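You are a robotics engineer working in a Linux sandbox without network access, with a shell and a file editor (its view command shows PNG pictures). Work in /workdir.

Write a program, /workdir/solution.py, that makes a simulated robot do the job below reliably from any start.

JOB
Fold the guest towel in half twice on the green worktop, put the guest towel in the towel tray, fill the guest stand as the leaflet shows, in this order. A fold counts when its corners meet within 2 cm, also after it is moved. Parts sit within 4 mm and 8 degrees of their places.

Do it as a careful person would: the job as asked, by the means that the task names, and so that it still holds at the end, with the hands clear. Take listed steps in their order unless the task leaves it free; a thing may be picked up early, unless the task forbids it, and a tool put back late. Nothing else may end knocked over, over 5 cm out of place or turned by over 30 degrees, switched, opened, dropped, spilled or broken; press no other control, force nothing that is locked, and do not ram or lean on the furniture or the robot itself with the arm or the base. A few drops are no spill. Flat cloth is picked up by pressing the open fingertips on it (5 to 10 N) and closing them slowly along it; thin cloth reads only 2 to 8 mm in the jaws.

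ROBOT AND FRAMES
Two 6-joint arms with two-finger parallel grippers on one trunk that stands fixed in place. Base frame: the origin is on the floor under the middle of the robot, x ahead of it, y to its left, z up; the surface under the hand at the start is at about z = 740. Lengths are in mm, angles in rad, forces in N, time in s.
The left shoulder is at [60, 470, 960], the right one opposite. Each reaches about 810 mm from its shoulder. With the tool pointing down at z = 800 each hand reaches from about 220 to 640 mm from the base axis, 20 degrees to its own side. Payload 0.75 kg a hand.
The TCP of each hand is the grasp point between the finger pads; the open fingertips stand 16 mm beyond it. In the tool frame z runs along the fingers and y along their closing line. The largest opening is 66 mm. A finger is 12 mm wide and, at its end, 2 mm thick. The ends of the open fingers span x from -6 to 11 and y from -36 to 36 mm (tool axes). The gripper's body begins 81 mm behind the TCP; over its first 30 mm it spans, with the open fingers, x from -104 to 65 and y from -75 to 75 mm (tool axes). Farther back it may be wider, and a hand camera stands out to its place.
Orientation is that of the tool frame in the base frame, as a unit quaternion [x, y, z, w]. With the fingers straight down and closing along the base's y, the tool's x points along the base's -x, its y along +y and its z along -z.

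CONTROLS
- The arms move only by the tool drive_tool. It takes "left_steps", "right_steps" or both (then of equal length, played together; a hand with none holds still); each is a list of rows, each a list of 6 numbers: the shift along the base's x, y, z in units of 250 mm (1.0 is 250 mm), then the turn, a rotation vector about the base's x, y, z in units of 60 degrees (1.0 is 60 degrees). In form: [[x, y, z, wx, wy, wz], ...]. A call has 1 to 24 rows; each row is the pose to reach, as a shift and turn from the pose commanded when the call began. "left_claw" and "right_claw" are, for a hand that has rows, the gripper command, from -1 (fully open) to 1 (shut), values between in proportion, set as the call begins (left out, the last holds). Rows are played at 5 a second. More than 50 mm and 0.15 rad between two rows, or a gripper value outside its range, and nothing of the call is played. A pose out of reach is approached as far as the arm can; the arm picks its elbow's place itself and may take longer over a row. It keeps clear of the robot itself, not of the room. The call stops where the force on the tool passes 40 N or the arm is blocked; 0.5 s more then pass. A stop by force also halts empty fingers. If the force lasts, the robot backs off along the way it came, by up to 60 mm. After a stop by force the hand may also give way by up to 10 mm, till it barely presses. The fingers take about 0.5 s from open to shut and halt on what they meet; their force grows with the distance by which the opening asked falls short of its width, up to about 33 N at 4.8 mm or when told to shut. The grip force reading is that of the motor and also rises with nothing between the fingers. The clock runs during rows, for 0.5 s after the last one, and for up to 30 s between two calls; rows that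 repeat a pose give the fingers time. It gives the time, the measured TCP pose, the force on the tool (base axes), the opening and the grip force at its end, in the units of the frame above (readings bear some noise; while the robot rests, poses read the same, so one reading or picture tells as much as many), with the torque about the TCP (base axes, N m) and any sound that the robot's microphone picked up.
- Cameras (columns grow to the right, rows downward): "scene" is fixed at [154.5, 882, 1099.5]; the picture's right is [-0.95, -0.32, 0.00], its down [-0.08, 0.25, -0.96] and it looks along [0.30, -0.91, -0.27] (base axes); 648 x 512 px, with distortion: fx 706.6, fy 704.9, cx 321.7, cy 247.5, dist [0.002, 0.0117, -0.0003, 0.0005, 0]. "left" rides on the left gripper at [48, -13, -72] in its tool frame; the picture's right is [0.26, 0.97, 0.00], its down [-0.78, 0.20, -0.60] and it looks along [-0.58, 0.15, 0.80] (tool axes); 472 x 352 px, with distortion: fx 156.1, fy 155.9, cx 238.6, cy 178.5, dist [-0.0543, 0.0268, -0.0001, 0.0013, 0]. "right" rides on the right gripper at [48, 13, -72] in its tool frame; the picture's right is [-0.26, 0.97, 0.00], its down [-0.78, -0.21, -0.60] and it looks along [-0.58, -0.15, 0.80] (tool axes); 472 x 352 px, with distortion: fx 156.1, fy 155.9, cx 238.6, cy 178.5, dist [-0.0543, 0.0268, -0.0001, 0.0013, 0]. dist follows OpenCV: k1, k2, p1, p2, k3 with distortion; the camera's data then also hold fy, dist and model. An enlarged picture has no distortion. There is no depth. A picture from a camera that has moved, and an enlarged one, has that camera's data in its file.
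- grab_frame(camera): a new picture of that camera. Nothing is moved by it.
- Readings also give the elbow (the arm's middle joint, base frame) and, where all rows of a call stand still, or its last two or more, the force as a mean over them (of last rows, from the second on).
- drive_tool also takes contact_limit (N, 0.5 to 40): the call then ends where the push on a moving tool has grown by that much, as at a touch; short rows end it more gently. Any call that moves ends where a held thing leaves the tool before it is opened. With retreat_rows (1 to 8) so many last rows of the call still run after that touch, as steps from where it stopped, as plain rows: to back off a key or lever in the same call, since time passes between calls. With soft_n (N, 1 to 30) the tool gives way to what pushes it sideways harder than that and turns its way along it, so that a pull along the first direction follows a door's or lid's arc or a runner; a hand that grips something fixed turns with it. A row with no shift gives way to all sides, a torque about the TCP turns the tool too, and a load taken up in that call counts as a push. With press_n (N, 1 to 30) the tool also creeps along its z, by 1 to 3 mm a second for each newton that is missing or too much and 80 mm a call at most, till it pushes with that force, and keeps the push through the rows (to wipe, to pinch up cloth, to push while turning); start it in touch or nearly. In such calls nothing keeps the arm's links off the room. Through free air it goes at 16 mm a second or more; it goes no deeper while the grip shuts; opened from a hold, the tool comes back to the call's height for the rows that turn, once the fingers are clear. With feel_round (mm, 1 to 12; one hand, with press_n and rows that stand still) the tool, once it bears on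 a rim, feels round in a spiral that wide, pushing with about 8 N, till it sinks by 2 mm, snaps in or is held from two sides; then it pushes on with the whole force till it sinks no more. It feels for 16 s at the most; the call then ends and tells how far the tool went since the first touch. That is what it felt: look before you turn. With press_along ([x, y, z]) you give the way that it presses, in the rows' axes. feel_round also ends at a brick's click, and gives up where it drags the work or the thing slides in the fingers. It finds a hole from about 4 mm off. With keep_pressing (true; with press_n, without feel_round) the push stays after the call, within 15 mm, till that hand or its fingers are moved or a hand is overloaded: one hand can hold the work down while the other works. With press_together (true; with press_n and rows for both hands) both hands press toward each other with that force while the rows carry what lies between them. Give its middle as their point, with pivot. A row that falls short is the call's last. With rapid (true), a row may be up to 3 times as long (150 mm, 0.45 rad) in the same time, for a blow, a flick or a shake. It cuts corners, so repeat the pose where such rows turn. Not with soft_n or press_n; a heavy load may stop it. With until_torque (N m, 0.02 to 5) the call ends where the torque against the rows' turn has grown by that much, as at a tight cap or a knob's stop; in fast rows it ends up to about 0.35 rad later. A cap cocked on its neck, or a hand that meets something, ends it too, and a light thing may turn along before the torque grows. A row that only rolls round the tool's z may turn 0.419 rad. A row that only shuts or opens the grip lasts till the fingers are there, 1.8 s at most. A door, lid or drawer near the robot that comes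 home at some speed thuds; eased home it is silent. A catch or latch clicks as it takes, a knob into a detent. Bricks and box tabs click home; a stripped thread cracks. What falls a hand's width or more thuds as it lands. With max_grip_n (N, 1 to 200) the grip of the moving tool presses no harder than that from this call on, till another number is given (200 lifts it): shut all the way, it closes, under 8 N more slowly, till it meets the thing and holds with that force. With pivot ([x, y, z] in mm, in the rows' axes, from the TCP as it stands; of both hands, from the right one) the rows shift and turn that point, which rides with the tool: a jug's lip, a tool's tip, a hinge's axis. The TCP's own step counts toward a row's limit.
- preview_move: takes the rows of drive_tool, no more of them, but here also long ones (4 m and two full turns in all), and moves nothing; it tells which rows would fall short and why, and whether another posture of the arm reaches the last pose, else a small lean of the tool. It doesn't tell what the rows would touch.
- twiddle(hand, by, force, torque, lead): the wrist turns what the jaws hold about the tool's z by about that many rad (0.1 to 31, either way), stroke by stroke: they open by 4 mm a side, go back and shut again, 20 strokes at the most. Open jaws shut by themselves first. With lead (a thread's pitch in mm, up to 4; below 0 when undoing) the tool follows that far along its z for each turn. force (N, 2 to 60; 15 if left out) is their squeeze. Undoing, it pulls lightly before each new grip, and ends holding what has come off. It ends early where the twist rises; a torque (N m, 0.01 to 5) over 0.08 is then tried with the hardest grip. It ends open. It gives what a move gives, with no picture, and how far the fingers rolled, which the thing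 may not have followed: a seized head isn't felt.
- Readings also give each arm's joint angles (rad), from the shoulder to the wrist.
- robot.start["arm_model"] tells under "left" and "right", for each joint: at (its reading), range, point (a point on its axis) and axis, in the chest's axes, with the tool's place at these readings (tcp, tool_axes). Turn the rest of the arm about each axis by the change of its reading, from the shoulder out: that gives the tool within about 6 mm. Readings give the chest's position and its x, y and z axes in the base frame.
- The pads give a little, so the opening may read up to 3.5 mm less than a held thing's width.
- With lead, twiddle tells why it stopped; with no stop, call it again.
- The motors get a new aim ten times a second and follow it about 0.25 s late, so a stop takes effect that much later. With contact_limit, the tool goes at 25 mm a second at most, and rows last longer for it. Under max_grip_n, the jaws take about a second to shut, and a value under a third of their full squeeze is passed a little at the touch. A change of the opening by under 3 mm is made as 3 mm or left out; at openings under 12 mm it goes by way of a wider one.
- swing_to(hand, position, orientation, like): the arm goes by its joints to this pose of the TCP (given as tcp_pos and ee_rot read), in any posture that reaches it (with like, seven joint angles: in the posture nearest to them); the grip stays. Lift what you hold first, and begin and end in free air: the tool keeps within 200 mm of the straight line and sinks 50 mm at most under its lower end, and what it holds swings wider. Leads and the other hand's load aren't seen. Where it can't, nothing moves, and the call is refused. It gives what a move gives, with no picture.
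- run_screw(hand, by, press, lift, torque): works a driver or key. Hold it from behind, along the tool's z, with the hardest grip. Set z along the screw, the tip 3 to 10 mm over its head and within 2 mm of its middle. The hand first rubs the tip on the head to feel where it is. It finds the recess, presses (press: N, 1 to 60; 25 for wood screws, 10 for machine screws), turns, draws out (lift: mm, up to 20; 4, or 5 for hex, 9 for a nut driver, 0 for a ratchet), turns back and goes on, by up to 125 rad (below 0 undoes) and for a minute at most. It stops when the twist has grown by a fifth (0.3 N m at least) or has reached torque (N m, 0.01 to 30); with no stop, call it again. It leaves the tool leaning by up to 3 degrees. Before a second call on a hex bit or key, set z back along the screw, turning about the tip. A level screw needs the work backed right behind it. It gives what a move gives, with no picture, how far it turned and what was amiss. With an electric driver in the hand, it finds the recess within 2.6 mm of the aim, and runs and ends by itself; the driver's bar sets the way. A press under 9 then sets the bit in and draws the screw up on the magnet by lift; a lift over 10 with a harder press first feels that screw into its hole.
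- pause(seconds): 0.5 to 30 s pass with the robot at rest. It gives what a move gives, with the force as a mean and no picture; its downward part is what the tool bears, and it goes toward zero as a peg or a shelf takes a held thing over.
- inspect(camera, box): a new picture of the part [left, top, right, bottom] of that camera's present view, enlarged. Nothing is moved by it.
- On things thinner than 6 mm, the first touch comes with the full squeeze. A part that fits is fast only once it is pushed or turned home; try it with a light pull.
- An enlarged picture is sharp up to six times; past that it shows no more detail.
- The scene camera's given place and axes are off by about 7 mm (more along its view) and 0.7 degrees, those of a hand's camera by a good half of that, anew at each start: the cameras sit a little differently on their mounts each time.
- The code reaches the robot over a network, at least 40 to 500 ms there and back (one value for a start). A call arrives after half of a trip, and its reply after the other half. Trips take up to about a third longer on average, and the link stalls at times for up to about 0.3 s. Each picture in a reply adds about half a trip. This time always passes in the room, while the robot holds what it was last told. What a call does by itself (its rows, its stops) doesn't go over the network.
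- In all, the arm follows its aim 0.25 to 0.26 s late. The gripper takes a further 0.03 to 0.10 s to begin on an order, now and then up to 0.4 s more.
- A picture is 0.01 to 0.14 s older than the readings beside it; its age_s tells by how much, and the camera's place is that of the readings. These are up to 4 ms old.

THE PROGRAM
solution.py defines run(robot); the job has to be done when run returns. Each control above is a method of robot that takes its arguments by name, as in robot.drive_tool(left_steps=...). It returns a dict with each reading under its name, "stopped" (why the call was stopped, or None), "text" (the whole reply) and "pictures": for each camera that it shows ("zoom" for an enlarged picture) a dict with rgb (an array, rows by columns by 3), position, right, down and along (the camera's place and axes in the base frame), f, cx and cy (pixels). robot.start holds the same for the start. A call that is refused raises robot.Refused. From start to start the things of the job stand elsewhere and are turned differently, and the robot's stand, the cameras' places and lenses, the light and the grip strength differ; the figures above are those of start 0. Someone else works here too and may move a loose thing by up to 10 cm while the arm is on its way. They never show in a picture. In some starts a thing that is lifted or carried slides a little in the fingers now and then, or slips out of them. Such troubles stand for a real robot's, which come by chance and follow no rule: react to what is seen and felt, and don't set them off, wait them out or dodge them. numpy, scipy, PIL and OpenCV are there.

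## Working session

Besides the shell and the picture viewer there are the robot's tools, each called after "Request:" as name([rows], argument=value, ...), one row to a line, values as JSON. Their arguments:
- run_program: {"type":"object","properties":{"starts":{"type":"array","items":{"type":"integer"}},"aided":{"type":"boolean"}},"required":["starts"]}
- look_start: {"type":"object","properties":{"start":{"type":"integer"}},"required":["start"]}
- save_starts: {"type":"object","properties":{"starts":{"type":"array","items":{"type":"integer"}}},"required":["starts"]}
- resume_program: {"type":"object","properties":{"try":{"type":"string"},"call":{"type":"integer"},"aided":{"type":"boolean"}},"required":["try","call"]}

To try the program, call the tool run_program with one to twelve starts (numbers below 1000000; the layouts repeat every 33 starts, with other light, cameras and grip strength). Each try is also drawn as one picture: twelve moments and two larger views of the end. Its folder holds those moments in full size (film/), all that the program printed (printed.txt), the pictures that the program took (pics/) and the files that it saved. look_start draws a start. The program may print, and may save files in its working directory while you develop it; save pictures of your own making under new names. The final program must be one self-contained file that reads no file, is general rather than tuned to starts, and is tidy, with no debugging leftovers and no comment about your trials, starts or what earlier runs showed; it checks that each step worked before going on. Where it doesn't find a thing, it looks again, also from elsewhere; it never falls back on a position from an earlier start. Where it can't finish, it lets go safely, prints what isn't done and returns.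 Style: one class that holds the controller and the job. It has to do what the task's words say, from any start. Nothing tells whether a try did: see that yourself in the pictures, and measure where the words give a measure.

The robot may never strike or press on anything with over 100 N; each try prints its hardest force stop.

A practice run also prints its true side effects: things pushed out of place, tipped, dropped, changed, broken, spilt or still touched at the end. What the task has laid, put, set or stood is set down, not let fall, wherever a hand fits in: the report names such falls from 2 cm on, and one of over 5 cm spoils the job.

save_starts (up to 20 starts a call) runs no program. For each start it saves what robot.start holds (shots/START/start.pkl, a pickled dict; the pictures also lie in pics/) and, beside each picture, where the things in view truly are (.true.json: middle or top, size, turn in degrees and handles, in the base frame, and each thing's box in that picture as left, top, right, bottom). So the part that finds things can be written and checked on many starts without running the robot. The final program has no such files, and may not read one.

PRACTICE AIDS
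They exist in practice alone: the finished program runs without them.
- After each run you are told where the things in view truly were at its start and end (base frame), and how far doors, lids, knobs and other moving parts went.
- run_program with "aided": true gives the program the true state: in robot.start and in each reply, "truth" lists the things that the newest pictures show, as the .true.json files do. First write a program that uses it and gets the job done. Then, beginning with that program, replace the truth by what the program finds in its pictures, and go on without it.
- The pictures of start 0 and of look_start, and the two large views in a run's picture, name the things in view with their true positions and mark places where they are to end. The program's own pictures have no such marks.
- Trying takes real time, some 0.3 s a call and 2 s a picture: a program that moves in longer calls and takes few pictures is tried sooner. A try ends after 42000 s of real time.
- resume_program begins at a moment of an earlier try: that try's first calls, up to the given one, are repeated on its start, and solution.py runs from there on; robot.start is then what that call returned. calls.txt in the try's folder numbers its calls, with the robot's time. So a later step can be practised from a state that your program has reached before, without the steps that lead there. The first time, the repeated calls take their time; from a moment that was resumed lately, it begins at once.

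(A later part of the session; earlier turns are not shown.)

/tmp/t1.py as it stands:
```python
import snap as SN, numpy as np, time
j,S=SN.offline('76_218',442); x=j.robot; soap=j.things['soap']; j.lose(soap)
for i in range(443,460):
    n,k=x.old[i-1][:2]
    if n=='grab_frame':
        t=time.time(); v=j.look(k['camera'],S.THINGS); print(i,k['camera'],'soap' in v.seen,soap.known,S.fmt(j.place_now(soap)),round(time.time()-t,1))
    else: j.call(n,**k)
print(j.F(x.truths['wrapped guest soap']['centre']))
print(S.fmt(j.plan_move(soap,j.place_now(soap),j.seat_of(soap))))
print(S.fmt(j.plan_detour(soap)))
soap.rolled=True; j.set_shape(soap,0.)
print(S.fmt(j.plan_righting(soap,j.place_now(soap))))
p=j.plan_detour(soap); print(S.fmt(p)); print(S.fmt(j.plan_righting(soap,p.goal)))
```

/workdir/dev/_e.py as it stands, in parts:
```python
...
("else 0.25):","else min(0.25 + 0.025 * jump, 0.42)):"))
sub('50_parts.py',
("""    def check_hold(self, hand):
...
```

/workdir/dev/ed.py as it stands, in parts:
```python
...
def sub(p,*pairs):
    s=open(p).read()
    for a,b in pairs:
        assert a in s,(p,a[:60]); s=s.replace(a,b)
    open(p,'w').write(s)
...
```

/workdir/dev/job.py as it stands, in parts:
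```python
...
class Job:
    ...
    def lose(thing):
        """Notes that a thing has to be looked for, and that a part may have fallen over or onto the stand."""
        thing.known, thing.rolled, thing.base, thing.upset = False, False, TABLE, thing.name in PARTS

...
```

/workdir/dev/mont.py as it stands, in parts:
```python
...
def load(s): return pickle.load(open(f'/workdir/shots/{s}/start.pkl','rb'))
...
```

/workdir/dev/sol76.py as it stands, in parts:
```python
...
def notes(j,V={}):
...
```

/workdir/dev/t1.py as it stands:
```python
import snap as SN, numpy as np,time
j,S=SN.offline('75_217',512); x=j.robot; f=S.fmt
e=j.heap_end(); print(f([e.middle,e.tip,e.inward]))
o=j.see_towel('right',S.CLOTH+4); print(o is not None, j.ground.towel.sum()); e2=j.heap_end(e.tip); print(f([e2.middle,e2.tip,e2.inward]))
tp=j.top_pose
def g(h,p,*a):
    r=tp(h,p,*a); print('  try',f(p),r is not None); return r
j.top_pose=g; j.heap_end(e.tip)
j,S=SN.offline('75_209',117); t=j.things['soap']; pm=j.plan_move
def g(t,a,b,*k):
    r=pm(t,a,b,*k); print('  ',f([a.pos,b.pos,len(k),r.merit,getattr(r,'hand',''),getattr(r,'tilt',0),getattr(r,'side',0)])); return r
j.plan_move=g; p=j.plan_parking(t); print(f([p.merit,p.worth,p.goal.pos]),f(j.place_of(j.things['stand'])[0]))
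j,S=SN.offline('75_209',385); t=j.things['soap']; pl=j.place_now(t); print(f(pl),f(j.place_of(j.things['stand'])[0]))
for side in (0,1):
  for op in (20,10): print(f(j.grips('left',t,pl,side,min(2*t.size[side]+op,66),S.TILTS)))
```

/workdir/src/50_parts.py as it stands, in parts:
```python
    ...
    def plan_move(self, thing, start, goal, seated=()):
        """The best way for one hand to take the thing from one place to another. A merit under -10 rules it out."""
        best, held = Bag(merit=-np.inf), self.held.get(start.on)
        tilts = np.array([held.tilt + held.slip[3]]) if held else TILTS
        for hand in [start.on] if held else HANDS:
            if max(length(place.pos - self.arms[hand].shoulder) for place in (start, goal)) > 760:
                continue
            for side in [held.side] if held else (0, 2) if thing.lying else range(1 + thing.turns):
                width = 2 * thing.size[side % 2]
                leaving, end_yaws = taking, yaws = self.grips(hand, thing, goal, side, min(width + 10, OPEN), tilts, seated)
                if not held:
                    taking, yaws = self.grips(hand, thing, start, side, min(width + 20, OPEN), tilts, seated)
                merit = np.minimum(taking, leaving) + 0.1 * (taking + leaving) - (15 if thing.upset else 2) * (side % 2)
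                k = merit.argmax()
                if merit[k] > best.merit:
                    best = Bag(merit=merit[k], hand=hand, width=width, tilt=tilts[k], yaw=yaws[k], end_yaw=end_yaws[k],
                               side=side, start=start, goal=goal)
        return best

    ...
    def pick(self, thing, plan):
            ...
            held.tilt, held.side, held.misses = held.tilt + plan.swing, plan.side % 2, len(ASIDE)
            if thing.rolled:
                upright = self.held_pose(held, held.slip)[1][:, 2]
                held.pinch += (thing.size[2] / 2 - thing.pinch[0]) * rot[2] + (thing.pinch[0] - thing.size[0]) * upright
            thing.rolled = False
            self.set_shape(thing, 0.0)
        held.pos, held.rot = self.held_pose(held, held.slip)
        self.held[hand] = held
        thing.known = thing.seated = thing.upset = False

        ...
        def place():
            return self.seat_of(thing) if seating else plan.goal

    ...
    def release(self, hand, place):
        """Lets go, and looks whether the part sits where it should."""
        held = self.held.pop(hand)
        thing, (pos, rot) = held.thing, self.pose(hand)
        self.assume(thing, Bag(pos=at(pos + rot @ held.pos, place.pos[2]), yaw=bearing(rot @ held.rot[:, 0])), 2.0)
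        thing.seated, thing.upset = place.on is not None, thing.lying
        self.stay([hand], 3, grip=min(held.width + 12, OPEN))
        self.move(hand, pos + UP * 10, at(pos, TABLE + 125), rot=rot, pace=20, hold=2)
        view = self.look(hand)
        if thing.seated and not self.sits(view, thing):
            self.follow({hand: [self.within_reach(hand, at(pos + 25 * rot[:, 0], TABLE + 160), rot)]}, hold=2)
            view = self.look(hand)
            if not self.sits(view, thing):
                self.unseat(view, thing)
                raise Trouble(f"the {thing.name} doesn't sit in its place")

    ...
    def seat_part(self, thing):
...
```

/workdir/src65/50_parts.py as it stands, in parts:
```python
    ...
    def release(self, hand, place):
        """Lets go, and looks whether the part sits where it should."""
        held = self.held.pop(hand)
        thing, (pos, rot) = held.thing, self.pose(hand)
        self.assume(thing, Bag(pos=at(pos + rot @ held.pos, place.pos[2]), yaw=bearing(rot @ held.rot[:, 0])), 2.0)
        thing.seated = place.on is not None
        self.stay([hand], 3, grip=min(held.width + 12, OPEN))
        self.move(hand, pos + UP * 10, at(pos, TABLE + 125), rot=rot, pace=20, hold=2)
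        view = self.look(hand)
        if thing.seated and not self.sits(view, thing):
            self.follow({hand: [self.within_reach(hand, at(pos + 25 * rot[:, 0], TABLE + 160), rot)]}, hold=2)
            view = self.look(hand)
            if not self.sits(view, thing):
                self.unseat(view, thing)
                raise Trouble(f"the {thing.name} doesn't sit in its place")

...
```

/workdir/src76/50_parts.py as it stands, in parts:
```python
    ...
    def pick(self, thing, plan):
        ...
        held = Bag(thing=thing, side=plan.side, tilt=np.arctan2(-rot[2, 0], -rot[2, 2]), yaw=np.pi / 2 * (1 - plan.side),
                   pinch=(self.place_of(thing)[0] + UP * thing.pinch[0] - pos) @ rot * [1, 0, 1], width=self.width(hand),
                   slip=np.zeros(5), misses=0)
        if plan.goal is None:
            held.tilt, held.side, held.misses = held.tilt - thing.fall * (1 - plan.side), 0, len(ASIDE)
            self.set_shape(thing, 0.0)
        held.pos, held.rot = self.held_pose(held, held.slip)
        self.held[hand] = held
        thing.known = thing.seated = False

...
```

```bash
cd /workdir/dev; cp /tmp/t1.py t1.py; python3 t1.py
```

```text
   either 443 soap [0,740] [-1,0.86] [543,287,-0.3]
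443 left True True {pos=[541,285,762] yaw=-0.3 on=stand} 0.9
   either 444 soap [0,762] [-1,-1] None
444 right False True {pos=[541,285,762] yaw=-0.3 on=stand} 0.6
   either 446 soap [0,762] [-1,0.88] [540,286,-0.42]
446 left True True {pos=[541,285,762] yaw=-0.3 on=stand} 0.7
   either 447 soap [0,762] [-1,-1] None
447 right False True {pos=[541,285,762] yaw=-0.3 on=stand} 0.4
   either 449 soap [0,762] [-1,0.91] [541,285,-0.3]
449 left True True {pos=[541,285,762] yaw=-0.3 on=stand} 0.6
   either 450 soap [0,762] [-1,-1] None
450 right False True {pos=[541,285,762] yaw=-0.3 on=stand} 0.6
   either 452 soap [0,762] [-1,0.65] [534,281,-2.5]
452 left True True {pos=[541,285,762] yaw=-0.3 on=stand} 0.4
   either 453 soap [0,762] [-1,-1] None
453 right False True {pos=[541,285,762] yaw=-0.3 on=stand} 0.4
   either 455 soap [0,762] [-1,0.89] [539,286,-0.38]
455 left True True {pos=[541,285,762] yaw=-0.3 on=stand} 0.5
   either 456 soap [0,762] [-1,-1] None
456 right False True {pos=[541,285,762] yaw=-0.3 on=stand} 0.5
   either 458 soap [0,762] [-1,0.86] [542,282,-0.26]
458 left True True {pos=[541,285,762] yaw=-0.3 on=stand} 0.6
   either 459 soap [0,762] [-1,-1] None
459 right False True {pos=[541,285,762] yaw=-0.3 on=stand} 0.8
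[538.9 285.1 778. ]
{mer=-12 han=left wid=52 til=0.33 yaw=-0.3 end=-1.5 sid=1 sta={pos=[541,285,762] yaw=-0.3 on=stand} goa={pos=[524,245,748] yaw=-1.5 on=stand}}
{mer=-2.4 han=left wid=32 til=0.77 yaw=1.3 end=-0.96 sid=0 sta={pos=[541,285,762] yaw=-0.3 on=stand} goa={pos=[506,524,740] yaw=-2.5 on=None} wor=-2.9}
{mer=-inf han=left wid=52 til=-0.62 yaw=-0.3 sid=1 swi=1.6 sta={pos=[541,285,762] yaw=-0.3 on=stand} goa=None}
{mer=-1.4 han=left wid=28 til=0.66 yaw=1.3 end=1 sid=0 sta={pos=[541,285,762] yaw=-0.3 on=stand} goa={pos=[506,460,740] yaw=-0.53 on=None} wor=-1.8}
{mer=7.3 han=left wid=52 til=-0.62 yaw=-0.53 sid=1 swi=1.6 sta={pos=[506,460,740] yaw=-0.53 on=None} goa=None}
```

```bash
cd /workdir/dev; cat > e.py <<'E'
from ed import *
sub('50_parts.py',
('thing.known = thing.seated = thing.upset = False','thing.known = thing.seated = False'),
('''                merit = np.minimum(taking, leaving) + 0.1 * (taking + leaving) - (15 if thing.upset else 2) * (side % 2)
''','''                unfelt = thing.upset and goal.on is not None  # a grip by its ends doesn't tell which side of the soap is up
                merit = np.minimum(taking, leaving) + 0.1 * (taking + leaving) - (2 + 16 * unfelt) * (side % 2)
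'''),
('''        thing.seated, thing.upset = place.on is not None, thing.lying
''','''        thing.seated = place.on is not None
        thing.upset = thing.upset and not thing.seated and (thing.lying or held.side == 1)
'''))
E
python3 e.py; cat > r2.py <<'E'
def exp(x):
    import snap as SN
    j=SN.load(Job,x,'76_218',442); notes(j,dict(pics=0)); j.lose(j.things['soap'])
    j.seat_part(j.things['soap']); x.grab_frame(camera='left')
E
./build.sh r2.py 76_218 442; python3 t1.py | tail -5
```

```text
{mer=-15 han=left wid=52 til=0.33 yaw=-0.3 end=-1.5 sid=1 sta={pos=[541,285,762] yaw=-0.3 on=stand} goa={pos=[524,245,748] yaw=-1.5 on=stand}}
{mer=8.3 han=left wid=52 til=0.44 yaw=-0.3 end=1.6 sid=1 sta={pos=[541,285,762] yaw=-0.3 on=stand} goa={pos=[506,460,740] yaw=-1.5 on=None} wor=7.9}
{mer=-inf han=left wid=52 til=-0.62 yaw=-0.3 sid=1 swi=1.6 sta={pos=[541,285,762] yaw=-0.3 on=stand} goa=None}
{mer=9.3 han=left wid=52 til=0.44 yaw=-0.3 end=0.61 sid=1 sta={pos=[541,285,762] yaw=-0.3 on=stand} goa={pos=[410,124,740] yaw=-2.5 on=None} wor=4.8}
{mer=5.2 han=left wid=52 til=-0.7 yaw=-2.5 sid=1 swi=1.6 sta={pos=[410,124,740] yaw=-2.5 on=None} goa=None}
```

Request:
resume_program(try="076_start218", call=442, aided=true)

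```text
start 218: the program ran to its end; ended at 852 s after 96 calls; force stops 0; side effects: none; picture: runs/077_start218/film.png
truly, at the start (base frame, mm): guest towel middle [469.0, -204.0, 764.0], its own corners [[388.0, -224.0, 743.0], [489.0, -262.0, 743.0], [616.0, -225.0, 743.0], [389.0, -213.0, 785.0]], 24% lying open; green worktop top [620.0, -96.0, 740.0], turned -88.0 degrees; cotton pot middle [438.0, 123.0, 761.0], turned 90.0 degrees; guest tumbler middle [415.0, 489.0, 776.0], turned 128.0 degrees; wrapped guest soap middle [497.0, -18.0, 754.0], turned 111.0 degrees; blue miniature middle [581.0, 95.0, 777.0], turned 58.0 degrees; yellow miniature middle [301.0, 198.0, 777.0], turned 155.0 degrees; red miniature middle [587.0, -28.0, 777.0], turned 24.0 degrees; purple miniature middle [507.0, 394.0, 777.0], turned -176.0 degrees; pot lid middle [313.0, -21.0, 747.0], turned -16.0 degrees; tumbler cover middle [395.0, 7.0, 747.0], turned -88.0 degrees; guest stand middle [546.0, 247.0, 751.0], turned -88.0 degrees
truly, at the end (base frame, mm): guest towel middle [463.0, -528.0, 756.0], its own corners [[415.0, -627.0, 764.0], [418.0, -631.0, 747.0], [422.0, -638.0, 752.0], [418.0, -639.0, 759.0]], 27% lying open; towel tray top [458.0, -529.0, 744.0], turned -60.0 degrees; cotton pot middle [422.0, 220.0, 761.0], turned 18.0 degrees; guest tumbler middle [415.0, 489.0, 776.0], turned 128.0 degrees; wrapped guest soap middle [519.0, 244.0, 762.0], turned -88.0 degrees; blue miniature middle [583.0, 328.0, 785.0], turned 101.0 degrees; yellow miniature middle [584.0, 277.0, 785.0], turned -97.0 degrees; red miniature middle [586.0, 224.0, 785.0], turned 172.0 degrees; purple miniature middle [588.0, 173.0, 785.0], turned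 -169.0 degrees; pot lid middle [315.0, 408.0, 747.0], turned 35.0 degrees; tumbler cover middle [359.0, 330.0, 747.0], turned -121.0 degrees; guest stand middle [546.0, 249.0, 751.0], turned -88.0 degrees; leaflet middle [789.0, 172.0, 873.0], turned -107.0 degrees; towel tray middle [458.0, -529.0, 752.0], turned -60.0 degrees
```

```bash
cd /workdir/dev; cut -c1-130 ../runs/077_start218/out.txt
```

```text
   either 444 soap [0,740] [-1,0.86] [543,288,-0.3]
   either 445 soap [0,762] [-1,-1] None
PLAN 705.2 soap left 8.4 0.44 None False
   either 448 soap [0,762] [-1,0.93] [541,284,-0.3]
   either 450 soap [0,762] [-1,0.94] [541,285,-0.34]
  STOP 456 row 5 (left hand): the held thing left the tool; the commanded p
Trying again: stopped in row 5 (left hand): the held thing left the tool; the commanded pose is now the measured one
   either 459 soap [0,740] [-1,0.84] [549,281,-0.26]
   either 460 soap [0,762] [-1,-1] None
PLAN 728.2 soap left 8.2 0.44 None False
   either 463 soap [0,762] [-1,0.94] [548,282,-0.34]
   either 465 soap [0,762] [-1,0.94] [548,282,-0.3]
   sunk 0.7
PLAN 762.1 soap left 11.2 0.0 stand False
   either 483 soap [0,740] [0.89,-1] [510,459,-1.6]
   either 485 soap [0,740] [0.92,-1] [508,458,-1.6]
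Trying again: the soap lies on its side
PLAN 779.8 soap left 4.5 -0.62 UP False
   either 494 soap [0,740] [0.94,-1] [506,457,-1.5]
   either 496 soap [0,740] [0.94,-1] [506,456,-1.6]
PLAN 795.6 soap left -2.0 0.95 None False
  SHORT 503 ["l(row 2: the arm can't take that pose from this posture; short by 1.0 mm and 0.10"]
  SHORT 504 ["l(row 1: the arm can't take that pose from this posture; short by 6.0 mm and 0.08"]
   sunk 0.9
PLAN 818.8 soap left 11.2 0.0 stand False
   either 517 soap [0,740] [0.97,-1] [508,527,-1.6]
   either 519 soap [0,740] [0.98,-1] [508,525,-1.6]
   sunk 1.6
   put True [-1.4 -0.3  0. ]
[538 t851 r330] end
```

```bash
cd /workdir/src; grep -v '# DEBUG$' 60_towel.py | head -300
```

```text
    # ------------------------------------------------------------------ making room

    def choose_bench(self):
        """Where and along which heading to fold: clear of what stays put, all grips within reach, not quite as before."""
        centres = box_points(np.arange(380, 541, 8.0), np.arange(-260, 101, 8.0), TABLE)
        cloth = box_points(np.linspace(-120, 130, 11), np.linspace(-150, 150, 13), 0)
        spots = np.dstack([MAP_POINTS, np.full(MAP_SHAPE, CLOTH)])
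        free = (self.ground.margin > 0) & (self.clearance(spots, PARTS + ["towel"]) > 0)
        margin = (ndimage.distance_transform_edt(free) - ndimage.distance_transform_edt(~free)).astype(np.float32) * CELL
        options = []
        for way in np.arange(0.4, 1.01, 0.05):
            frame = turn(UP * way).T
            room = sample(margin, to_cells(centres[:, None] + cloth @ frame)[..., ::-1]).min(1)
            merit = 40 * (1 - np.exp(-room / 25)) - 0.1 * length(centres - (430, -80, TABLE)) - 15 * abs(way - 0.6)
            merit -= 0.3 * np.maximum(length((centres + (78, 30, 0) @ frame - self.arms["left"].shoulder)[:, :2]) - 665, 0)
            for tried in self.benches:
                merit -= 5 * np.exp(-(length(centres - tried.middle) / 20) ** 2 - ((way - tried.way) / 0.12) ** 2)
            for hand, place, across, roll, tilt in BENCH_GRIPS:
                rot = self.hem_axes(way - across * np.pi / 2, SIDES[hand], roll, tilt)
                grips = centres + at(place, 0) @ frame - TIP * rot[:, 2]
                merit -= np.maximum(self.stretch(hand, grips, rot) - ARM_REACH, 0) + 60 * ~self.reaches(hand, grips, rot, np.inf)
            options.append(Bag(middle=centres[merit.argmax()], way=way, merit=merit.max(), room=room[merit.argmax()]))
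        return max(options, key=lambda option: option.merit)

    def out_of_the_way(self, points, thing, spare=15.0):
        """Whether the thing, at these points, is safe from the cloth and from the hands that fold it."""
        tall = thing.size[2] > 20
        local = np.abs((points - self.bench.middle) @ turn(UP * self.bench.way))[..., :2]
        gap = length(np.maximum(local - (110, 140), 0)) - (105 if tall else 55)
        swept = np.vstack([np.argwhere(self.ground.towel), to_cells(ring(0, 50, (0, HANGERS["left"][1]), (HANGERS["left"][0], 0)))])
        around = ndimage.distance_transform_edt(~paint(MAP_SHAPE, [swept[:, ::-1]])) * CELL
        cells = tuple(np.moveaxis(np.clip(to_cells(points).astype(int), 0, np.array(MAP_SHAPE) - 1), -1, 0))
        return np.minimum(gap, around[cells] - (45 if tall else 20)) > thing.size[1] + spare

    def clear_bench(self):
        """Sets the parts aside that stand where the towel is to be handled, as far as there is room for them."""
        def parked(thing):
            return thing.moves >= 3 or self.out_of_the_way(self.place_of(thing)[0], thing, 0)

        for _ in range(2 * len(PARTS)):
            worth = {thing.name: self.plan_parking(thing).worth + 0.1 * thing.size[2]
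                     for thing in map(self.things.get, PARTS) if thing.known and not parked(thing)}
            if max(worth.values(), default=-np.inf) == -np.inf:
                return
            thing = self.things[max(worth, key=worth.get)]
            self.bring(thing, lambda: parked(thing), lambda: self.plan_parking(thing))

    def plan_parking(self, thing):
        """A move out of the way or, failing that, to a spot from which the other hand can take over."""
        plan = self.plan_detour(thing, self.out_of_the_way)
        if plan.merit < -10:
            plan = self.plan_detour(thing)
            plan.worth -= 30
        return plan

    # ------------------------------------------------------------------ holding cloth

    @staticmethod
    def hem_axes(way, side, roll, tilt):
        """Fingers that close along a heading, the hand leaned back by `roll` and to its camera's side by `tilt`."""
        return turn(np.cross(heading(way), UP) * roll) @ tool_axes(way - side * np.pi / 2, tilt)

    def hem_pose(self, hand, tips, way, roll=0.0, tilt=0.3):
        """The pose with the fingertips at a point, leaned otherwise where reach, wrist or crossbeam ask for it."""
        for eased in np.arange(roll, roll - 0.7, -0.05):
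            rot = self.hem_axes(way, SIDES[hand], eased, tilt)
            rot = self.steerable(hand, tips - TIP * rot[:, 2], rot)[1]
            if self.reaches(hand, tips - TIP * rot[:, 2], rot, ARM_LENGTH):
                break
        return tips - TIP * rot[:, 2], rot

    def edge_pose(self, hand, edge, way, opening, roll, tilt):
        """The pose with one fingertip on the worktop just outside an edge and the other on the cloth."""
        tips = edge + heading(way) * (opening / 2 * np.cos(roll) - 5) + UP * opening / 2 * np.sin(roll)
        pos, rot = self.hem_pose(hand, tips, way, roll, tilt)
        return pos + UP * 6 * abs(rot[2, 0]), rot

    def top_pose(self, hand, point, yaws, opening):
        """The pose with both fingertips on the cloth, at the first of these yaws that can be had."""
        skip = ["towel"] + ["tray"] * int(self.inside_tray(point) > 45)
        for yaw in yaws:
            for tilt in np.arange(0, 0.76, 0.04):
                rot = tool_axes(yaw, tilt)
                pos = at(point, TABLE + 6 * np.sin(tilt)) - TIP * rot[:, 2]
                if (self.reaches(hand, pos + np.outer((0, 40), UP), rot).all()
                        and self.hand_clearance(pos + 5 * UP, rot, opening, skip) > 0):
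                    return pos, rot
        return None

    def holds_cloth(self, hand):
        return 0.1 < self.width(hand) < 25

    def pinch(self, poses, opening, hover=18, scoop=()):
        """Presses the fingertips down, shuts them and lifts. Lets go again unless every hand has cloth.

        For several layers the lower finger scoops along the worktop first, in stages of (opening, advance).
        """
        def above(*heights):
            return {hand: [(pos + UP * height, rot) for height in heights] for hand, (pos, rot) in poses.items()}

        self.follow(above(hover + 17, hover), grip=dict.fromkeys(poses, opening), hold=1, max_grip_n=FULL_GRIP)
        self.settle({hand: way[0] for hand, way in above(hover).items()}, 1.5)
        self.follow(above(hover / 3), pace=6, hold=1)
        self.stay(poses, 7, press_n=7, press_along=[0, 0, -1])
        for width, advance in scoop:
            shifts = {hand: advance * unit(at(rot[:, 1] * rot[2, 1], 0)) for hand, (_, rot) in poses.items()}
            self.stay(poses, 5, grip=width, shifts=shifts, press_n=7, press_along=[0, 0, -1])
        self.stay(poses, 3, grip=0, press_n=7, press_along=[0, 0, -1])
        try:
            self.carry(above(35), pace=15, hold=1)
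            return True
        except Trouble:
            self.follow(above(8), pace=15)
            self.stay(poses, 2, grip=opening + 6)
            self.follow(above(50))
            return False

    def carry(self, paths, **options):
        self.follow(paths, **options)
        if not all(map(self.holds_cloth, paths)):
            raise Trouble("the towel slipped out")

    def abreast(self, hem, span, *stages, aside=0.0, tilt=0.3):
        """Paths for the two hands side by side. A stage is (ahead of the hem, above the worktop, roll)."""
        frame = turn(UP * hem.way)
        return {hand: [self.hem_pose(hand, hem.middle + frame @ (far, side * span / 2 + aside, high), hem.way, roll, tilt)
                       for far, high, roll in stages] for hand, side in SIDES.items()}

    def bench_line(self, ahead, left=0.0):
        return Bag(middle=self.bench.middle + turn(UP * self.bench.way) @ (ahead, left, 0), way=self.bench.way)

    def let_towel_down(self):
        """Lays down the cloth that the hands still hold, drawn out so that its lower end lies free, and opens them."""
        holders = [hand for hand in HANDS if self.bench and self.holds_cloth(hand)]
        if not holders:
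            return
        self.rest(*[hand for hand in HANDS if hand not in holders])
        paths = {}
        for hand in holders:
            pos, rot = self.pose(hand)
            if len(holders) == 1 and pos[2] > TABLE + 70:
                points = [self.bench_line(far).middle + UP * high for far, high in ((-120, 500), (-90, 380), (100, 150), (70, 50))]
                paths[hand] = [self.within_reach(hand, point, tool_axes(self.outward(hand, point))) for point in points]
            else:
                lowered = at(pos, min(pos[2], TABLE + 70))
                paths[hand] = [self.within_reach(hand, lowered, tool_axes(bearing(rot[:, 1]) - np.pi / 2, 0.35))]
        try:
            self.follow(paths, pace=25)
        finally:
            self.stay(holders, 2, grip=OPEN)

    # ------------------------------------------------------------------ opening the towel out

    def heap_end(self, earlier=(0, 0), head_start=0.0):
        """The towel's middle, and a pose to pinch it just inside the end that sticks out most and that the right hand gets at.

        An end that was chosen earlier counts as sticking out by `head_start` more.
        """
        points = MAP_POINTS[self.ground.towel]
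        if not len(points):
            raise Trouble("the towel isn't to be seen")
        middle = at(points.mean(0), TABLE)
        worth = length(points - middle[:2] + (25, 0)) + head_start * (length(points - earlier[:2]) < 40)
        for _ in range(8):
            tip = at(points[worth.argmax()], TABLE)
            inward = unit(at(points[length(points - tip[:2]) < 80].mean(0), TABLE) - tip)
            pose = self.top_pose("right", tip + 45 * inward, self.outward("right", tip) + np.array([0, 0.6, -0.6]), 56)
            if pose:
                return Bag(middle=middle, tip=tip, inward=inward, pose=pose)
            worth[length(points - tip[:2]) < 60] = 0
        raise Trouble("the towel is out of reach")

    def take_heap(self):
        """The right hand takes the towel, however it lies, by one of its ends. Returns the towel's middle."""
        self.rest("left")
        end = self.heap_end()
        for attempt in range(6):
            self.travel({"right": self.viewpoint("right", end.tip + 45 * end.inward, 130)}, grip={"right": OPEN})
            seen = self.see_towel("right", CLOTH + 4) is not None
            before, end = end, self.heap_end(end.tip, 25 + 20 * attempt)
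            if (seen and length(end.tip - before.tip) < 25 + 20 * attempt
                    and self.pinch({"right": (end.pose[0] + end.inward * (0, 8, -6)[attempt % 3], end.pose[1])}, 56, 26)):
                return end.middle
            if not seen or attempt % 2 == 0:
                self.travel({"right": self.viewpoint("right", end.middle, 280)})
                self.see_towel("right", CLOTH + 4)
                end = self.heap_end()
        raise Trouble("the fingers don't get hold of the towel")

    def hang_up(self, hand, middle):
        """Lifts the towel over its middle, so that it sweeps over nothing, till it hangs free."""
        pos, hanger = self.pose(hand)[0], HANGERS[hand]
        points = pos + 55 * UP, at(middle, TABLE + 260), at((middle + hanger) / 2, TABLE + 480), hanger
        self.rest(OTHER[hand])
        self.carry({hand: [self.hanging_pose(hand, point) for point in points]})

    def hanging_pose(self, hand, pos, tilt=0.3, twist=0.0):
        """A pose for the upper hand, leaned no farther than its wrist can steer."""
        yaw = self.outward(hand, pos) + twist
        while tilt > 0.8 and self.wrist_bend(hand, pos, tool_axes(yaw, tilt)) < 0.3:
            tilt -= 0.05
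        return self.within_reach(hand, pos, tool_axes(yaw, tilt))

    @staticmethod
    def side_pose(hand, point, back, aside, up, tilt=1.5):
        """A pose near a point, the fingers level and pointing across, toward the other arm."""
        way = -SIDES[hand] * np.pi / 2
        return point + turn(UP * way) @ (-back, aside * SIDES[hand], up), tool_axes(way, tilt)

    def find_lowest_point(self, hand, twist):
        """Brings the lowest point of the hanging towel to a handy height and sights it from several places, or gives None."""
        def sight(station, near, within):
            self.follow({hand: [self.side_pose(hand, tip, *station)]}, hold=4, grip={hand: OPEN}, max_grip_n=FULL_GRIP)
            return self.lowest_ray(hand, near, within)

        holder, hanger = OTHER[hand], HANGERS[OTHER[hand]]
        tip = at(hanger, TABLE + 230)
        self.follow({hand: [self.side_pose(hand, tip, 210, 30, 30, 1.5 if twist else 0.8)]}, grip={hand: OPEN}, pace=40)
        if twist:
            self.carry({holder: [self.hanging_pose(holder, self.pose(holder)[0], 1.5, twist)]}, hold=4)
        for _ in range(5):
            seen, top = sight((170, -35, 0), hanger, 140), self.pose(holder)[0]
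            if not seen:
                return None
            origin, ray = seen
            point = origin + ray * 230 / length(ray[:2])
            sink = np.clip(point[2] - tip[2], top[2] - hanger[2], 100)
            if abs(sink) < 50:
                break
            self.carry({holder: [self.hanging_pose(holder, top - UP * sink, 1.5 if twist else 1.0, twist)]})
        tip, information = point, 0.15 * np.eye(3) - 0.145 * np.outer(ray, ray)
        pull = information @ tip
        for station in ((110, -85, 25), (80, 0, 25), (55, -5, 10)):
            seen = sight(station, tip, 80)
            if seen:
                across = np.eye(3) - np.outer(seen[1], seen[1])
                information, pull = information + across, pull + across @ seen[0]
                tip = tip + np.clip(np.linalg.solve(information, pull) - tip, -70, 70)
            if abs(tip[2] - TABLE - 240) > 100 or length((tip - hanger)[:2]) > 150:
                return None
        return tip

    def take_lowest_point(self, hand):
        """Takes the lowest point of the hanging towel, from the side and from below. Returns how far down it was.

        After a miss the towel is turned, so that the fingers meet the faces of the corner and not its edges.
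        """
        for attempt, twist in enumerate((0, 0.75, -0.75, 0.3, -0.3)):
            tip = self.find_lowest_point(hand, twist)
            if tip is None:
                continue
            stations = (45, 0, -14), (0, 0, -14), (-2 * attempt, 0, 15 + 2 * attempt)
            self.follow({hand: [self.side_pose(hand, tip, *station) for station in stations]}, pace=15, hold=1)
            self.stay([hand], 3, grip=0)
            if not self.holds_cloth(OTHER[hand]):
                raise Trouble("the towel slipped out")
            if self.holds_cloth(hand):
                return length(self.pose("left")[0] - self.pose("right")[0])
        raise Trouble("the fingers miss the hanging towel")

    def draw_apart(self, low, goal, toward, slope, axes):
        """Takes the lower hand to a goal while the upper one swings down round it by `slope`, toward a heading."""
        poses = {hand: self.pose(hand) for hand in (low, OTHER[low])}
        slack = 10 + 2 * max(sum(map(self.width, HANDS)) - 9, 0)
        reach = max(length(poses["left"][0] - poses["right"][0]) - slack, 85)
        paths = {hand: [] for hand in poses}
        for part in np.linspace(0.2, 1, 5):
            first = poses[low][0] + (goal - poses[low][0]) * part
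            second = first + (heading(toward) * np.sin(slope * part) + UP * np.cos(slope * part)) * reach
            for (hand, (_, rot)), pos in zip(poses.items(), (first, second)):
                paths[hand].append(self.within_reach(hand, pos, turn(rotvec(axes[hand] @ rot.T) * part) @ rot))
        self.carry(paths, hold=3)

    def take_diagonal(self, holder, by_corner):
        """Passes the towel from hand to hand by its lowest point till it hangs at full length, by opposite corners.

        Returns the lower hand and the length of cloth between the hands.
        """
        for _ in range(14):
            hand, side = OTHER[holder], -SIDES[holder]
            drop = self.take_lowest_point(hand)
            if by_corner and drop > 395 and max(map(self.width, HANDS)) < 5:
                return hand, max(drop, 440)
            self.draw_apart(hand, HANGERS[hand], -side * np.pi / 2, 2.3,
                            {hand: tool_axes(-side * 1.05, 1.2), holder: tool_axes(side * 1.3, 0.9)})
            self.stay([holder], 3, grip=OPEN)
            holder, by_corner = hand, True
        raise Trouble("the towel doesn't fall open")

    def lay_diagonal(self, low, reach):
        """Draws the towel over the worktop by its diagonal, which lays the two free corners out. The right hand lets go."""
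        def place(hand, far, high):
            return self.bench.middle + ahead * far + UP * high + right * ((hand == "right") * reach - 205)

        way = self.bench.way / 2
        ahead, right = heading(way), heading(way - np.pi / 2)
        axes = {"left": tool_axes(way - np.pi / 2, 0.6), "right": tool_axes(way + 1.1, 0.4)}
        self.draw_apart(low, place(low, -140, 320), way - SIDES[low] * np.pi / 2, np.pi / 2, axes)
        self.carry({hand: [self.within_reach(hand, place(hand, *stage), axes[hand])
```

```bash
cd /workdir/src; grep -v '# DEBUG$' 60_towel.py | tail -n +301; cat 90_run.py; cd ../dev; ./final.sh; python3 -m pyflakes ../solution.py; awk 'length>130' ../solution.py | wc -l;  awk 'length>120' ../solution.py | wc -l; wc ../solution.py
```

```text
                           for stage in ((-140, 255), (35, 155), (75, 90))] for hand in HANDS}, hold=1, pace=20)
        self.move("right", place("right", 75, 60) - 25 * right, hold=1)
        self.stay(["right"], 2, grip=OPEN)

    def take_free_corner(self):
        """The right hand takes the flat corner nearest to the one in the left hand. Returns how far apart they lay, or None."""
        way, held = self.bench.way / 2, self.pose("left")[0]
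        for attempt in range(2):
            view = self.viewpoint("right", held + turn(UP * way) @ (-150, -140, 0), 200, way + 0.3 + 0.5 * attempt)
            self.travel({"right": view}, grip={"right": OPEN})
            corners = self.flat_corners(self.see_towel("right"))
            corners = [one for one in corners if 135 < length(one.tip - held) < LONG and one.flaw < 6.8
                       and one.inward @ heading(way) > 0.5]
            if corners:
                corner = min(corners, key=lambda one: length(one.tip - held))
                across = bearing(corner.inward) - np.pi / 4
                pose = self.edge_pose("right", corner.tip + INSET * heading(across + np.pi / 2), across, 40, 0.1, 0.35)
                if self.pinch({"right": pose}, 40):
                    return length(corner.tip - held)
        return None

    def spread_out(self):
        """Hangs the towel by the two corners and lays its lower half out flat.

        The diagonal fold leaves the cloth wound round the left corner, so that hand rises first and unwinds it.
        """
        def paths(span, *stages, unwound=2.3, aside=0.0):
            both = self.abreast(line, span, *stages, aside=aside)
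            both["left"] = [(pos - 20 * UP, rot @ turn(UP * -unwound)) for pos, rot in both["left"]]
            return both

        line = self.bench_line(-100, 14)
        line.way -= 0.08
        nearer = max(length((self.bench_line(-64, 92).middle - self.arms["left"].shoulder)[:2]) - 625, 0)
        rising = paths(250, (130, 220, 0), unwound=0.7)["left"] + paths(160, (30, 520, 0), aside=nearer)["left"]
        self.carry({"left": rising, "right": [self.hem_pose("right", self.bench_line(-80, left).middle + UP * high, line.way, 0, tilt)
                                              for left, high, tilt in ((-25, 180, 0.3), (nearer - 55, 330, 0.8))]}, hold=3)
        self.carry(paths(222, (-70, 425, 0), aside=nearer / 2), hold=4)
        self.carry(paths(222, (-70, 405, 0), (25, 367, 0), (110, 320, 0), (215, 170, 0), (225, 95, 0), (210, 50, 0)), pace=20, hold=1)
        self.stay(HANDS, 2, grip=50)
        self.follow(paths(222, (190, 130, 0)))
        self.follow(paths(240, (130, 190, 0), unwound=1.0))

    def open_out(self):
        """Gets the towel to lie with one short hem flat. Returns where that should be."""
        holder, middle, apart = "right", self.take_heap(), None
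        for _ in range(4):
            self.hang_up(holder, middle)
            self.lay_diagonal(*self.take_diagonal(holder, by_corner=bool(apart)))
            apart = self.take_free_corner()
            if apart and apart < SHORT + 10:
                self.spread_out()
                return Bag(**vars(self.bench_line(-90)), width=SHORT)
            if apart:
                self.stay(["left"], 2, grip=OPEN)
            holder, middle = "right" if apart else "left", self.bench.middle
        raise Trouble("the towel doesn't open out")

    # ------------------------------------------------------------------ folding

    def look_down(self, middle, way):
        """Both hands' outlines of the towel, from its two sides."""
        self.follow(self.abreast(Bag(middle=middle, way=way), 230, (0, 190, 0)), hold=2, grip=dict.fromkeys(HANDS, OPEN))
        return [self.see_towel(hand) for hand in HANDS]

    def find_hem(self, hem):
        """The pair of clean corners, a hem's width apart, that is most like the hem expected."""
        outlines = self.look_down(hem.middle + 40 * heading(hem.way), hem.way)
        corners = [corner for outline in outlines for corner in self.flat_corners(outline)]
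        options = []
        for left in corners:
            for right in corners:
                found = self.hem_between(left.tip, right.tip)
                skew = max(abs(wrap(bearing(one.inward) - found.way + side * np.pi / 4)) for one, side in ((left, 1), (right, -1)))
                if abs(found.width - hem.width) < 18 and abs(wrap(found.way - hem.way)) < 0.7 and skew < 0.3:
                    options.append((left.flaw + right.flaw, found))
        if not options:
            raise Trouble("the towel's hem doesn't lie flat")
        found = min(options, key=lambda option: option[0])[1]
        return Bag(middle=found.middle, way=found.way, width=hem.width)

    def take_hem(self, find, opening, roll, tilts, scoop=()):
        """Both hands take the hem that `find` gives, each close to a corner."""
        for _ in range(5):
            hem = find()
            span = hem.width - 2 * INSET
            self.follow(self.abreast(hem, max(span, 200), (15, 150, 0)))
            self.follow(self.abreast(hem, span + 20, (15, 75, 0)), hold=2, grip=dict.fromkeys(HANDS, opening))
            if self.see_hem(hem, 32) == len(HANDS):
                to_left = heading(hem.way + np.pi / 2) * (hem.width / 2 - INSET)
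                if self.pinch({hand: self.edge_pose(hand, hem.middle + side * to_left, hem.way, opening, roll, tilt)
                               for (hand, side), tilt in zip(SIDES.items(), tilts)}, opening, scoop=scoop):
                    return hem
        raise Trouble("the fingers don't get hold of the hem")

    def close_fold(self, foot, sense, roll, height, bite, aside, seers):
        """Brings the hem in the hands over to the lower corners, which lie at about `foot`, and lets go.

        With sense 1 the hands come from the far side, with -1 from the near side.
        Returns how far the cloth now sticks out beyond the lower corner under the right hand.
        """
        def paths(*stages, tilt=0.3):
            return self.abreast(foot, span, *[(sense * far, high, lean) for far, high, lean in stages], aside=aside, tilt=tilt)

        span, short = foot.width - 2 * INSET + 2, 55
        for attempt in range(4):
            self.carry(paths((bite + short, max(32 + 0.6 * short, 60), 0.6 * roll), tilt=0.3 if span > 200 else 0.42), pace=15, hold=2)
            seen = self.see_hem(foot, 60 + 10 * attempt, sense, seers)
            if seen == len(seers):
                break
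            short = 25 if seen and short > 25 else min(short + 25, 105)
        else:
            raise Trouble("the lower corners don't lie flat")
        self.carry(paths((bite + 14, height + 18, roll)), pace=15, hold=2)
        self.see_hem(foot, 20, sense, seers)
        self.carry(paths((bite, height, roll)), pace=10, hold=1)
        self.follow(paths((bite - 9, height + 3, roll)), grip=dict.fromkeys(HANDS, 18), hold=1)
        span += 10
        self.follow(paths((bite - 22, height + 14, roll), (bite - 28, height + 50, roll)), 20, 2, dict.fromkeys(HANDS, 44))
        lower = foot.middle
        self.see_hem(foot, 30, sense, ["right"])
        return foot.middle - lower

    def first_fold(self, hem):
        """Hangs the towel by a hem, lays its lower half down and brings the hem back over it.

        The hem is laid a little aside, since the second fold shifts the inner layer against the outer one.
        """
        hem = self.take_hem(lambda: self.find_hem(hem), 36, 0.1, (0.35, 0.35))
        span, foot = SHORT - 2 * INSET, Bag(**vars(self.bench_line(-LONG / 4)), width=SHORT)
        self.carry(self.abreast(hem, span, (100, 210, 0), (100, 400, 0)))
        self.carry(self.abreast(foot, span, (-70, 400, 0), aside=-9), hold=5, pace=25)
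        self.carry(self.abreast(foot, span, (30, 364, 0), (120, 322, 0), (245, 166, 0), (160, 120, 0.1)), pace=20)
        jut = self.close_fold(foot, 1, roll=0.5, height=18, bite=23, aside=-9, seers=HANDS)
        return Bag(middle=foot.middle + heading(foot.way) * LONG / 4, way=foot.way, jut=jut)

    def second_fold(self, sheet):
        """Lifts the left edge, draws the towel in till the right edge is within reach, and lays the one on the other.

        How thick the cloth reads in the right hand tells how much of it the fingers have taken.
        """
        def left_edge():
            self.measure_fold(sheet, HALVED, (10, 22))
            way = sheet.way - np.pi / 2
            return Bag(middle=sheet.middle - heading(way) * sheet.size[1] / 2, way=way, width=sheet.size[0])

        edge = self.take_hem(left_edge, 44, 0.3, (0.45, 0.2), scoop=((36, 4), (26, 5), (14, 5)))
        span, ahead = edge.width - 2 * INSET, heading(edge.way)
        bite = np.interp(self.width("right"), (5.3, 6.5, 8.2, 9.5), (23, 33, 33, 27)) + self.extra_bite
        for drawn in range(120, 200, 10):
            farthest = edge.middle + turn(UP * edge.way) @ (SHORT - 22 - drawn, span / 2, 0)
            if length((farthest - self.arms["left"].shoulder)[:2]) < 670:
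                break
        foot = Bag(middle=edge.middle + ahead * (SHORT + 10 - drawn), way=edge.way, width=edge.width)
        self.carry(self.abreast(edge, span, (10, 70, 0), (105 - drawn, 150, 0), tilt=0.43), pace=15, hold=1)
        self.carry(self.abreast(foot, span, (-140, 120, -0.1), (-105, 95, -0.25), tilt=0.43), pace=15)
        jut = self.close_fold(foot, -1, roll=-0.5, height=26, bite=bite, aside=0, seers=["right"])
        if max(length(jut), length(sheet.jut + jut)) > 12.5:
            self.extra_bite = np.clip(self.extra_bite + 0.12 * jut @ ahead, 0, 5)
            raise Trouble("the towel's corners don't meet")
        return Bag(middle=foot.middle - heading(foot.way) * SHORT / 4, way=foot.way + np.pi / 2)

    @staticmethod
    def check_fold(sheet, size, slack):
        """A folded towel has its proper size and fills its rectangle only if its corners meet."""
        if (np.abs(sheet.size - size) > slack).any() or sheet.fill < 0.86:
            raise Trouble("the towel's corners don't meet")

    def measure_fold(self, sheet, size, slack):
        """Brings up to date where the folded towel lies, and checks the fold."""
        for _ in range(2):
            before = sheet.middle
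            vars(sheet).update(vars(self.sheet(self.look_down(sheet.middle, sheet.way), sheet.way)))
            if length(sheet.middle - before) < 35:
                break
        self.check_fold(sheet, size, slack)

    # ------------------------------------------------------------------ the tray

    def take_pack(self, pack):
        """The right hand lifts the folded towel close to where its corners meet, all four layers in its fingers."""
        for _ in range(4):
            self.measure_fold(pack, QUARTERED, (11, 10))
            way = pack.way
            edge = pack.middle + turn(UP * way) @ (-pack.size[0] / 2, -OFF_CENTRE, 0)
            self.rest("left")
            self.follow(self.single_file(edge, way, (20, 0, 110, 0)), hold=2)
            seen = self.sheet([self.see_towel("right", TABLE + 12)], way)
            pose = self.edge_pose("right", edge, way, 60, 0.4, 0.0)
            if length(seen.middle - pack.middle) < 15 and self.pinch({"right": pose}, 60, 28, ((50, 5), (40, 4), (28, 0))):
                return self.carry(self.single_file(edge, way, (30, 0, 50, 0.4), (80, 0, 120, 0), (120, 0, 225, 0)), pace=20, hold=2)
        raise Trouble("the fingers don't get hold of the folded towel")

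    def single_file(self, origin, way, *stages):
        """A path for the right hand alone. A stage is (ahead of the origin, to its left, above it, roll)."""
        return {"right": [self.hem_pose("right", origin + turn(UP * way) @ place, way, roll, 0.0) for *place, roll in stages]}

    def inside_tray(self, points):
        """How far these points are inside the tray's walls."""
        pos, rot = self.place_of(self.things["tray"])
        return (TRAY_INSIDE - np.abs((points[..., :2] - pos[:2]) @ rot[:2, :2])).min(-1)

    def stow(self, pack):
        """Draws the folded towel into the tray, and looks whether it lies inside and is still folded."""
        tray = self.things["tray"]
        self.take_pack(pack)
        for _ in range(3):
            middle, rot = self.place_of(tray)
            way = bearing(rot[:, 1] * np.sign(rot[0, 1]))
            end = middle + heading(way) * (LONG / 4 + 12) + 4 * UP
            self.carry(self.single_file(end, way, (15, 0, 225, 0)), pace=25, hold=4)
            self.look("right", ["tray"])
            if length(self.place_of(tray)[0] - middle) < 8:
                break
        stages = (15, 0, 178, 0), (-50, -6, 148, 0.25), (-136, -18, 60, 0.25), (-175, -OFF_CENTRE, 22, 0.25)
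        self.carry(self.single_file(end, way, *stages), pace=15, hold=2)
        self.stay(["right"], 2, grip=50)
        self.follow(self.single_file(end, way, (-183, -OFF_CENTRE, 47, 0.25), (-190, -OFF_CENTRE, 85, 0.25)), pace=20)
        self.travel({"right": self.viewpoint("right", middle, 240)}, grip={"right": OPEN})
        outline = self.see_towel("right", TABLE + 20)
        self.check_fold(self.sheet([outline], way), QUARTERED, (14, 12))
        if self.inside_tray(outline.points).min() < -2:
            raise Trouble("the towel lies on the tray's rim")


def run(robot):
    Job(robot).run()
9
51
  2107  13922 118656 ../solution.py
python3.13: No module named pyflakes
```

```bash
cd /workdir; awk 'length>130{print FILENAME":"FNR": "$0}' src/*.py | grep -v DEBUG; cat > dev/un.py <<'E'
import ast,re,collections,builtins
s=open('/workdir/solution.py').read(); t=ast.parse(s)
c=collections.Counter(re.findall(r'\w+',s))
print('once:',[n.name for n in ast.walk(t) if isinstance(n,ast.FunctionDef) and c[n.name]<2],[n.id for n in ast.walk(t) if isinstance(n,ast.Name) and c[n.id]<2 and not hasattr(builtins,n.id)])
for f in ast.walk(t):
    if isinstance(f,ast.FunctionDef):
        st={n.id for n in ast.walk(f) if isinstance(n,ast.Name) and isinstance(n.ctx,ast.Store)}|{a.arg for a in f.args.args}
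        ld={n.id for n in ast.walk(f) if isinstance(n,ast.Name) and isinstance(n.ctx,ast.Load)}
        if st-ld-{'_'}: print(f.name,st-ld-{'_'})
E
python3 dev/un.py; grep -n "print(\|open(\|import " solution.py; grep -n -i "trial\|start [0-9]\|earlier run\|debug" solution.py
```

```text
src/10_motion.py:203:         stages = [(ends[0], height - start[2] > 3), ((middle, half_way), length(start - pos) > 60 or abs(yaws[0] - yaws[1]) > 1.2),
src/50_parts.py:65:                 plans += [Bag(merit=merit, hand=hand, width=width, tilt=tilt, yaw=yaw, side=side, swing=swing, start=start, goal=None)
src/60_towel.py:31:         swept = np.vstack([np.argwhere(self.ground.towel), to_cells(ring(0, 50, (0, HANGERS["left"][1]), (HANGERS["left"][0], 0)))])
src/60_towel.py:147:                 points = [self.bench_line(far).middle + UP * high for far, high in ((-120, 500), (-90, 380), (100, 150), (70, 50))]
src/60_towel.py:346:         self.carry({"left": rising, "right": [self.hem_pose("right", self.bench_line(-80, left).middle + UP * high, line.way, 0, tilt)
src/60_towel.py:350:         self.carry(paths(222, (-70, 405, 0), (25, 367, 0), (110, 320, 0), (215, 170, 0), (225, 95, 0), (210, 50, 0)), pace=20, hold=1)
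src/60_towel.py:386:                 skew = max(abs(wrap(bearing(one.inward) - found.way + side * np.pi / 4)) for one, side in ((left, 1), (right, -1)))
src/60_towel.py:419:             self.carry(paths((bite + short, max(32 + 0.6 * short, 60), 0.6 * roll), tilt=0.3 if span > 200 else 0.42), pace=15, hold=2)
src/60_towel.py:509:                 return self.carry(self.single_file(edge, way, (30, 0, 50, 0.4), (80, 0, 120, 0), (120, 0, 225, 0)), pace=20, hold=2)
once: ['__init__'] []
2:import re
3:from types import SimpleNamespace as Bag
5:import cv2
6:import numpy as np
7:from scipy import ndimage
8:from scipy.spatial.transform import Rotation
1483:                print("Trying again:", trouble)
2092:                print("Mishap:", trouble)
2103:        print("Not done: " + "; ".join(name for _, _, name in steps) if steps else "The job is done.")
```

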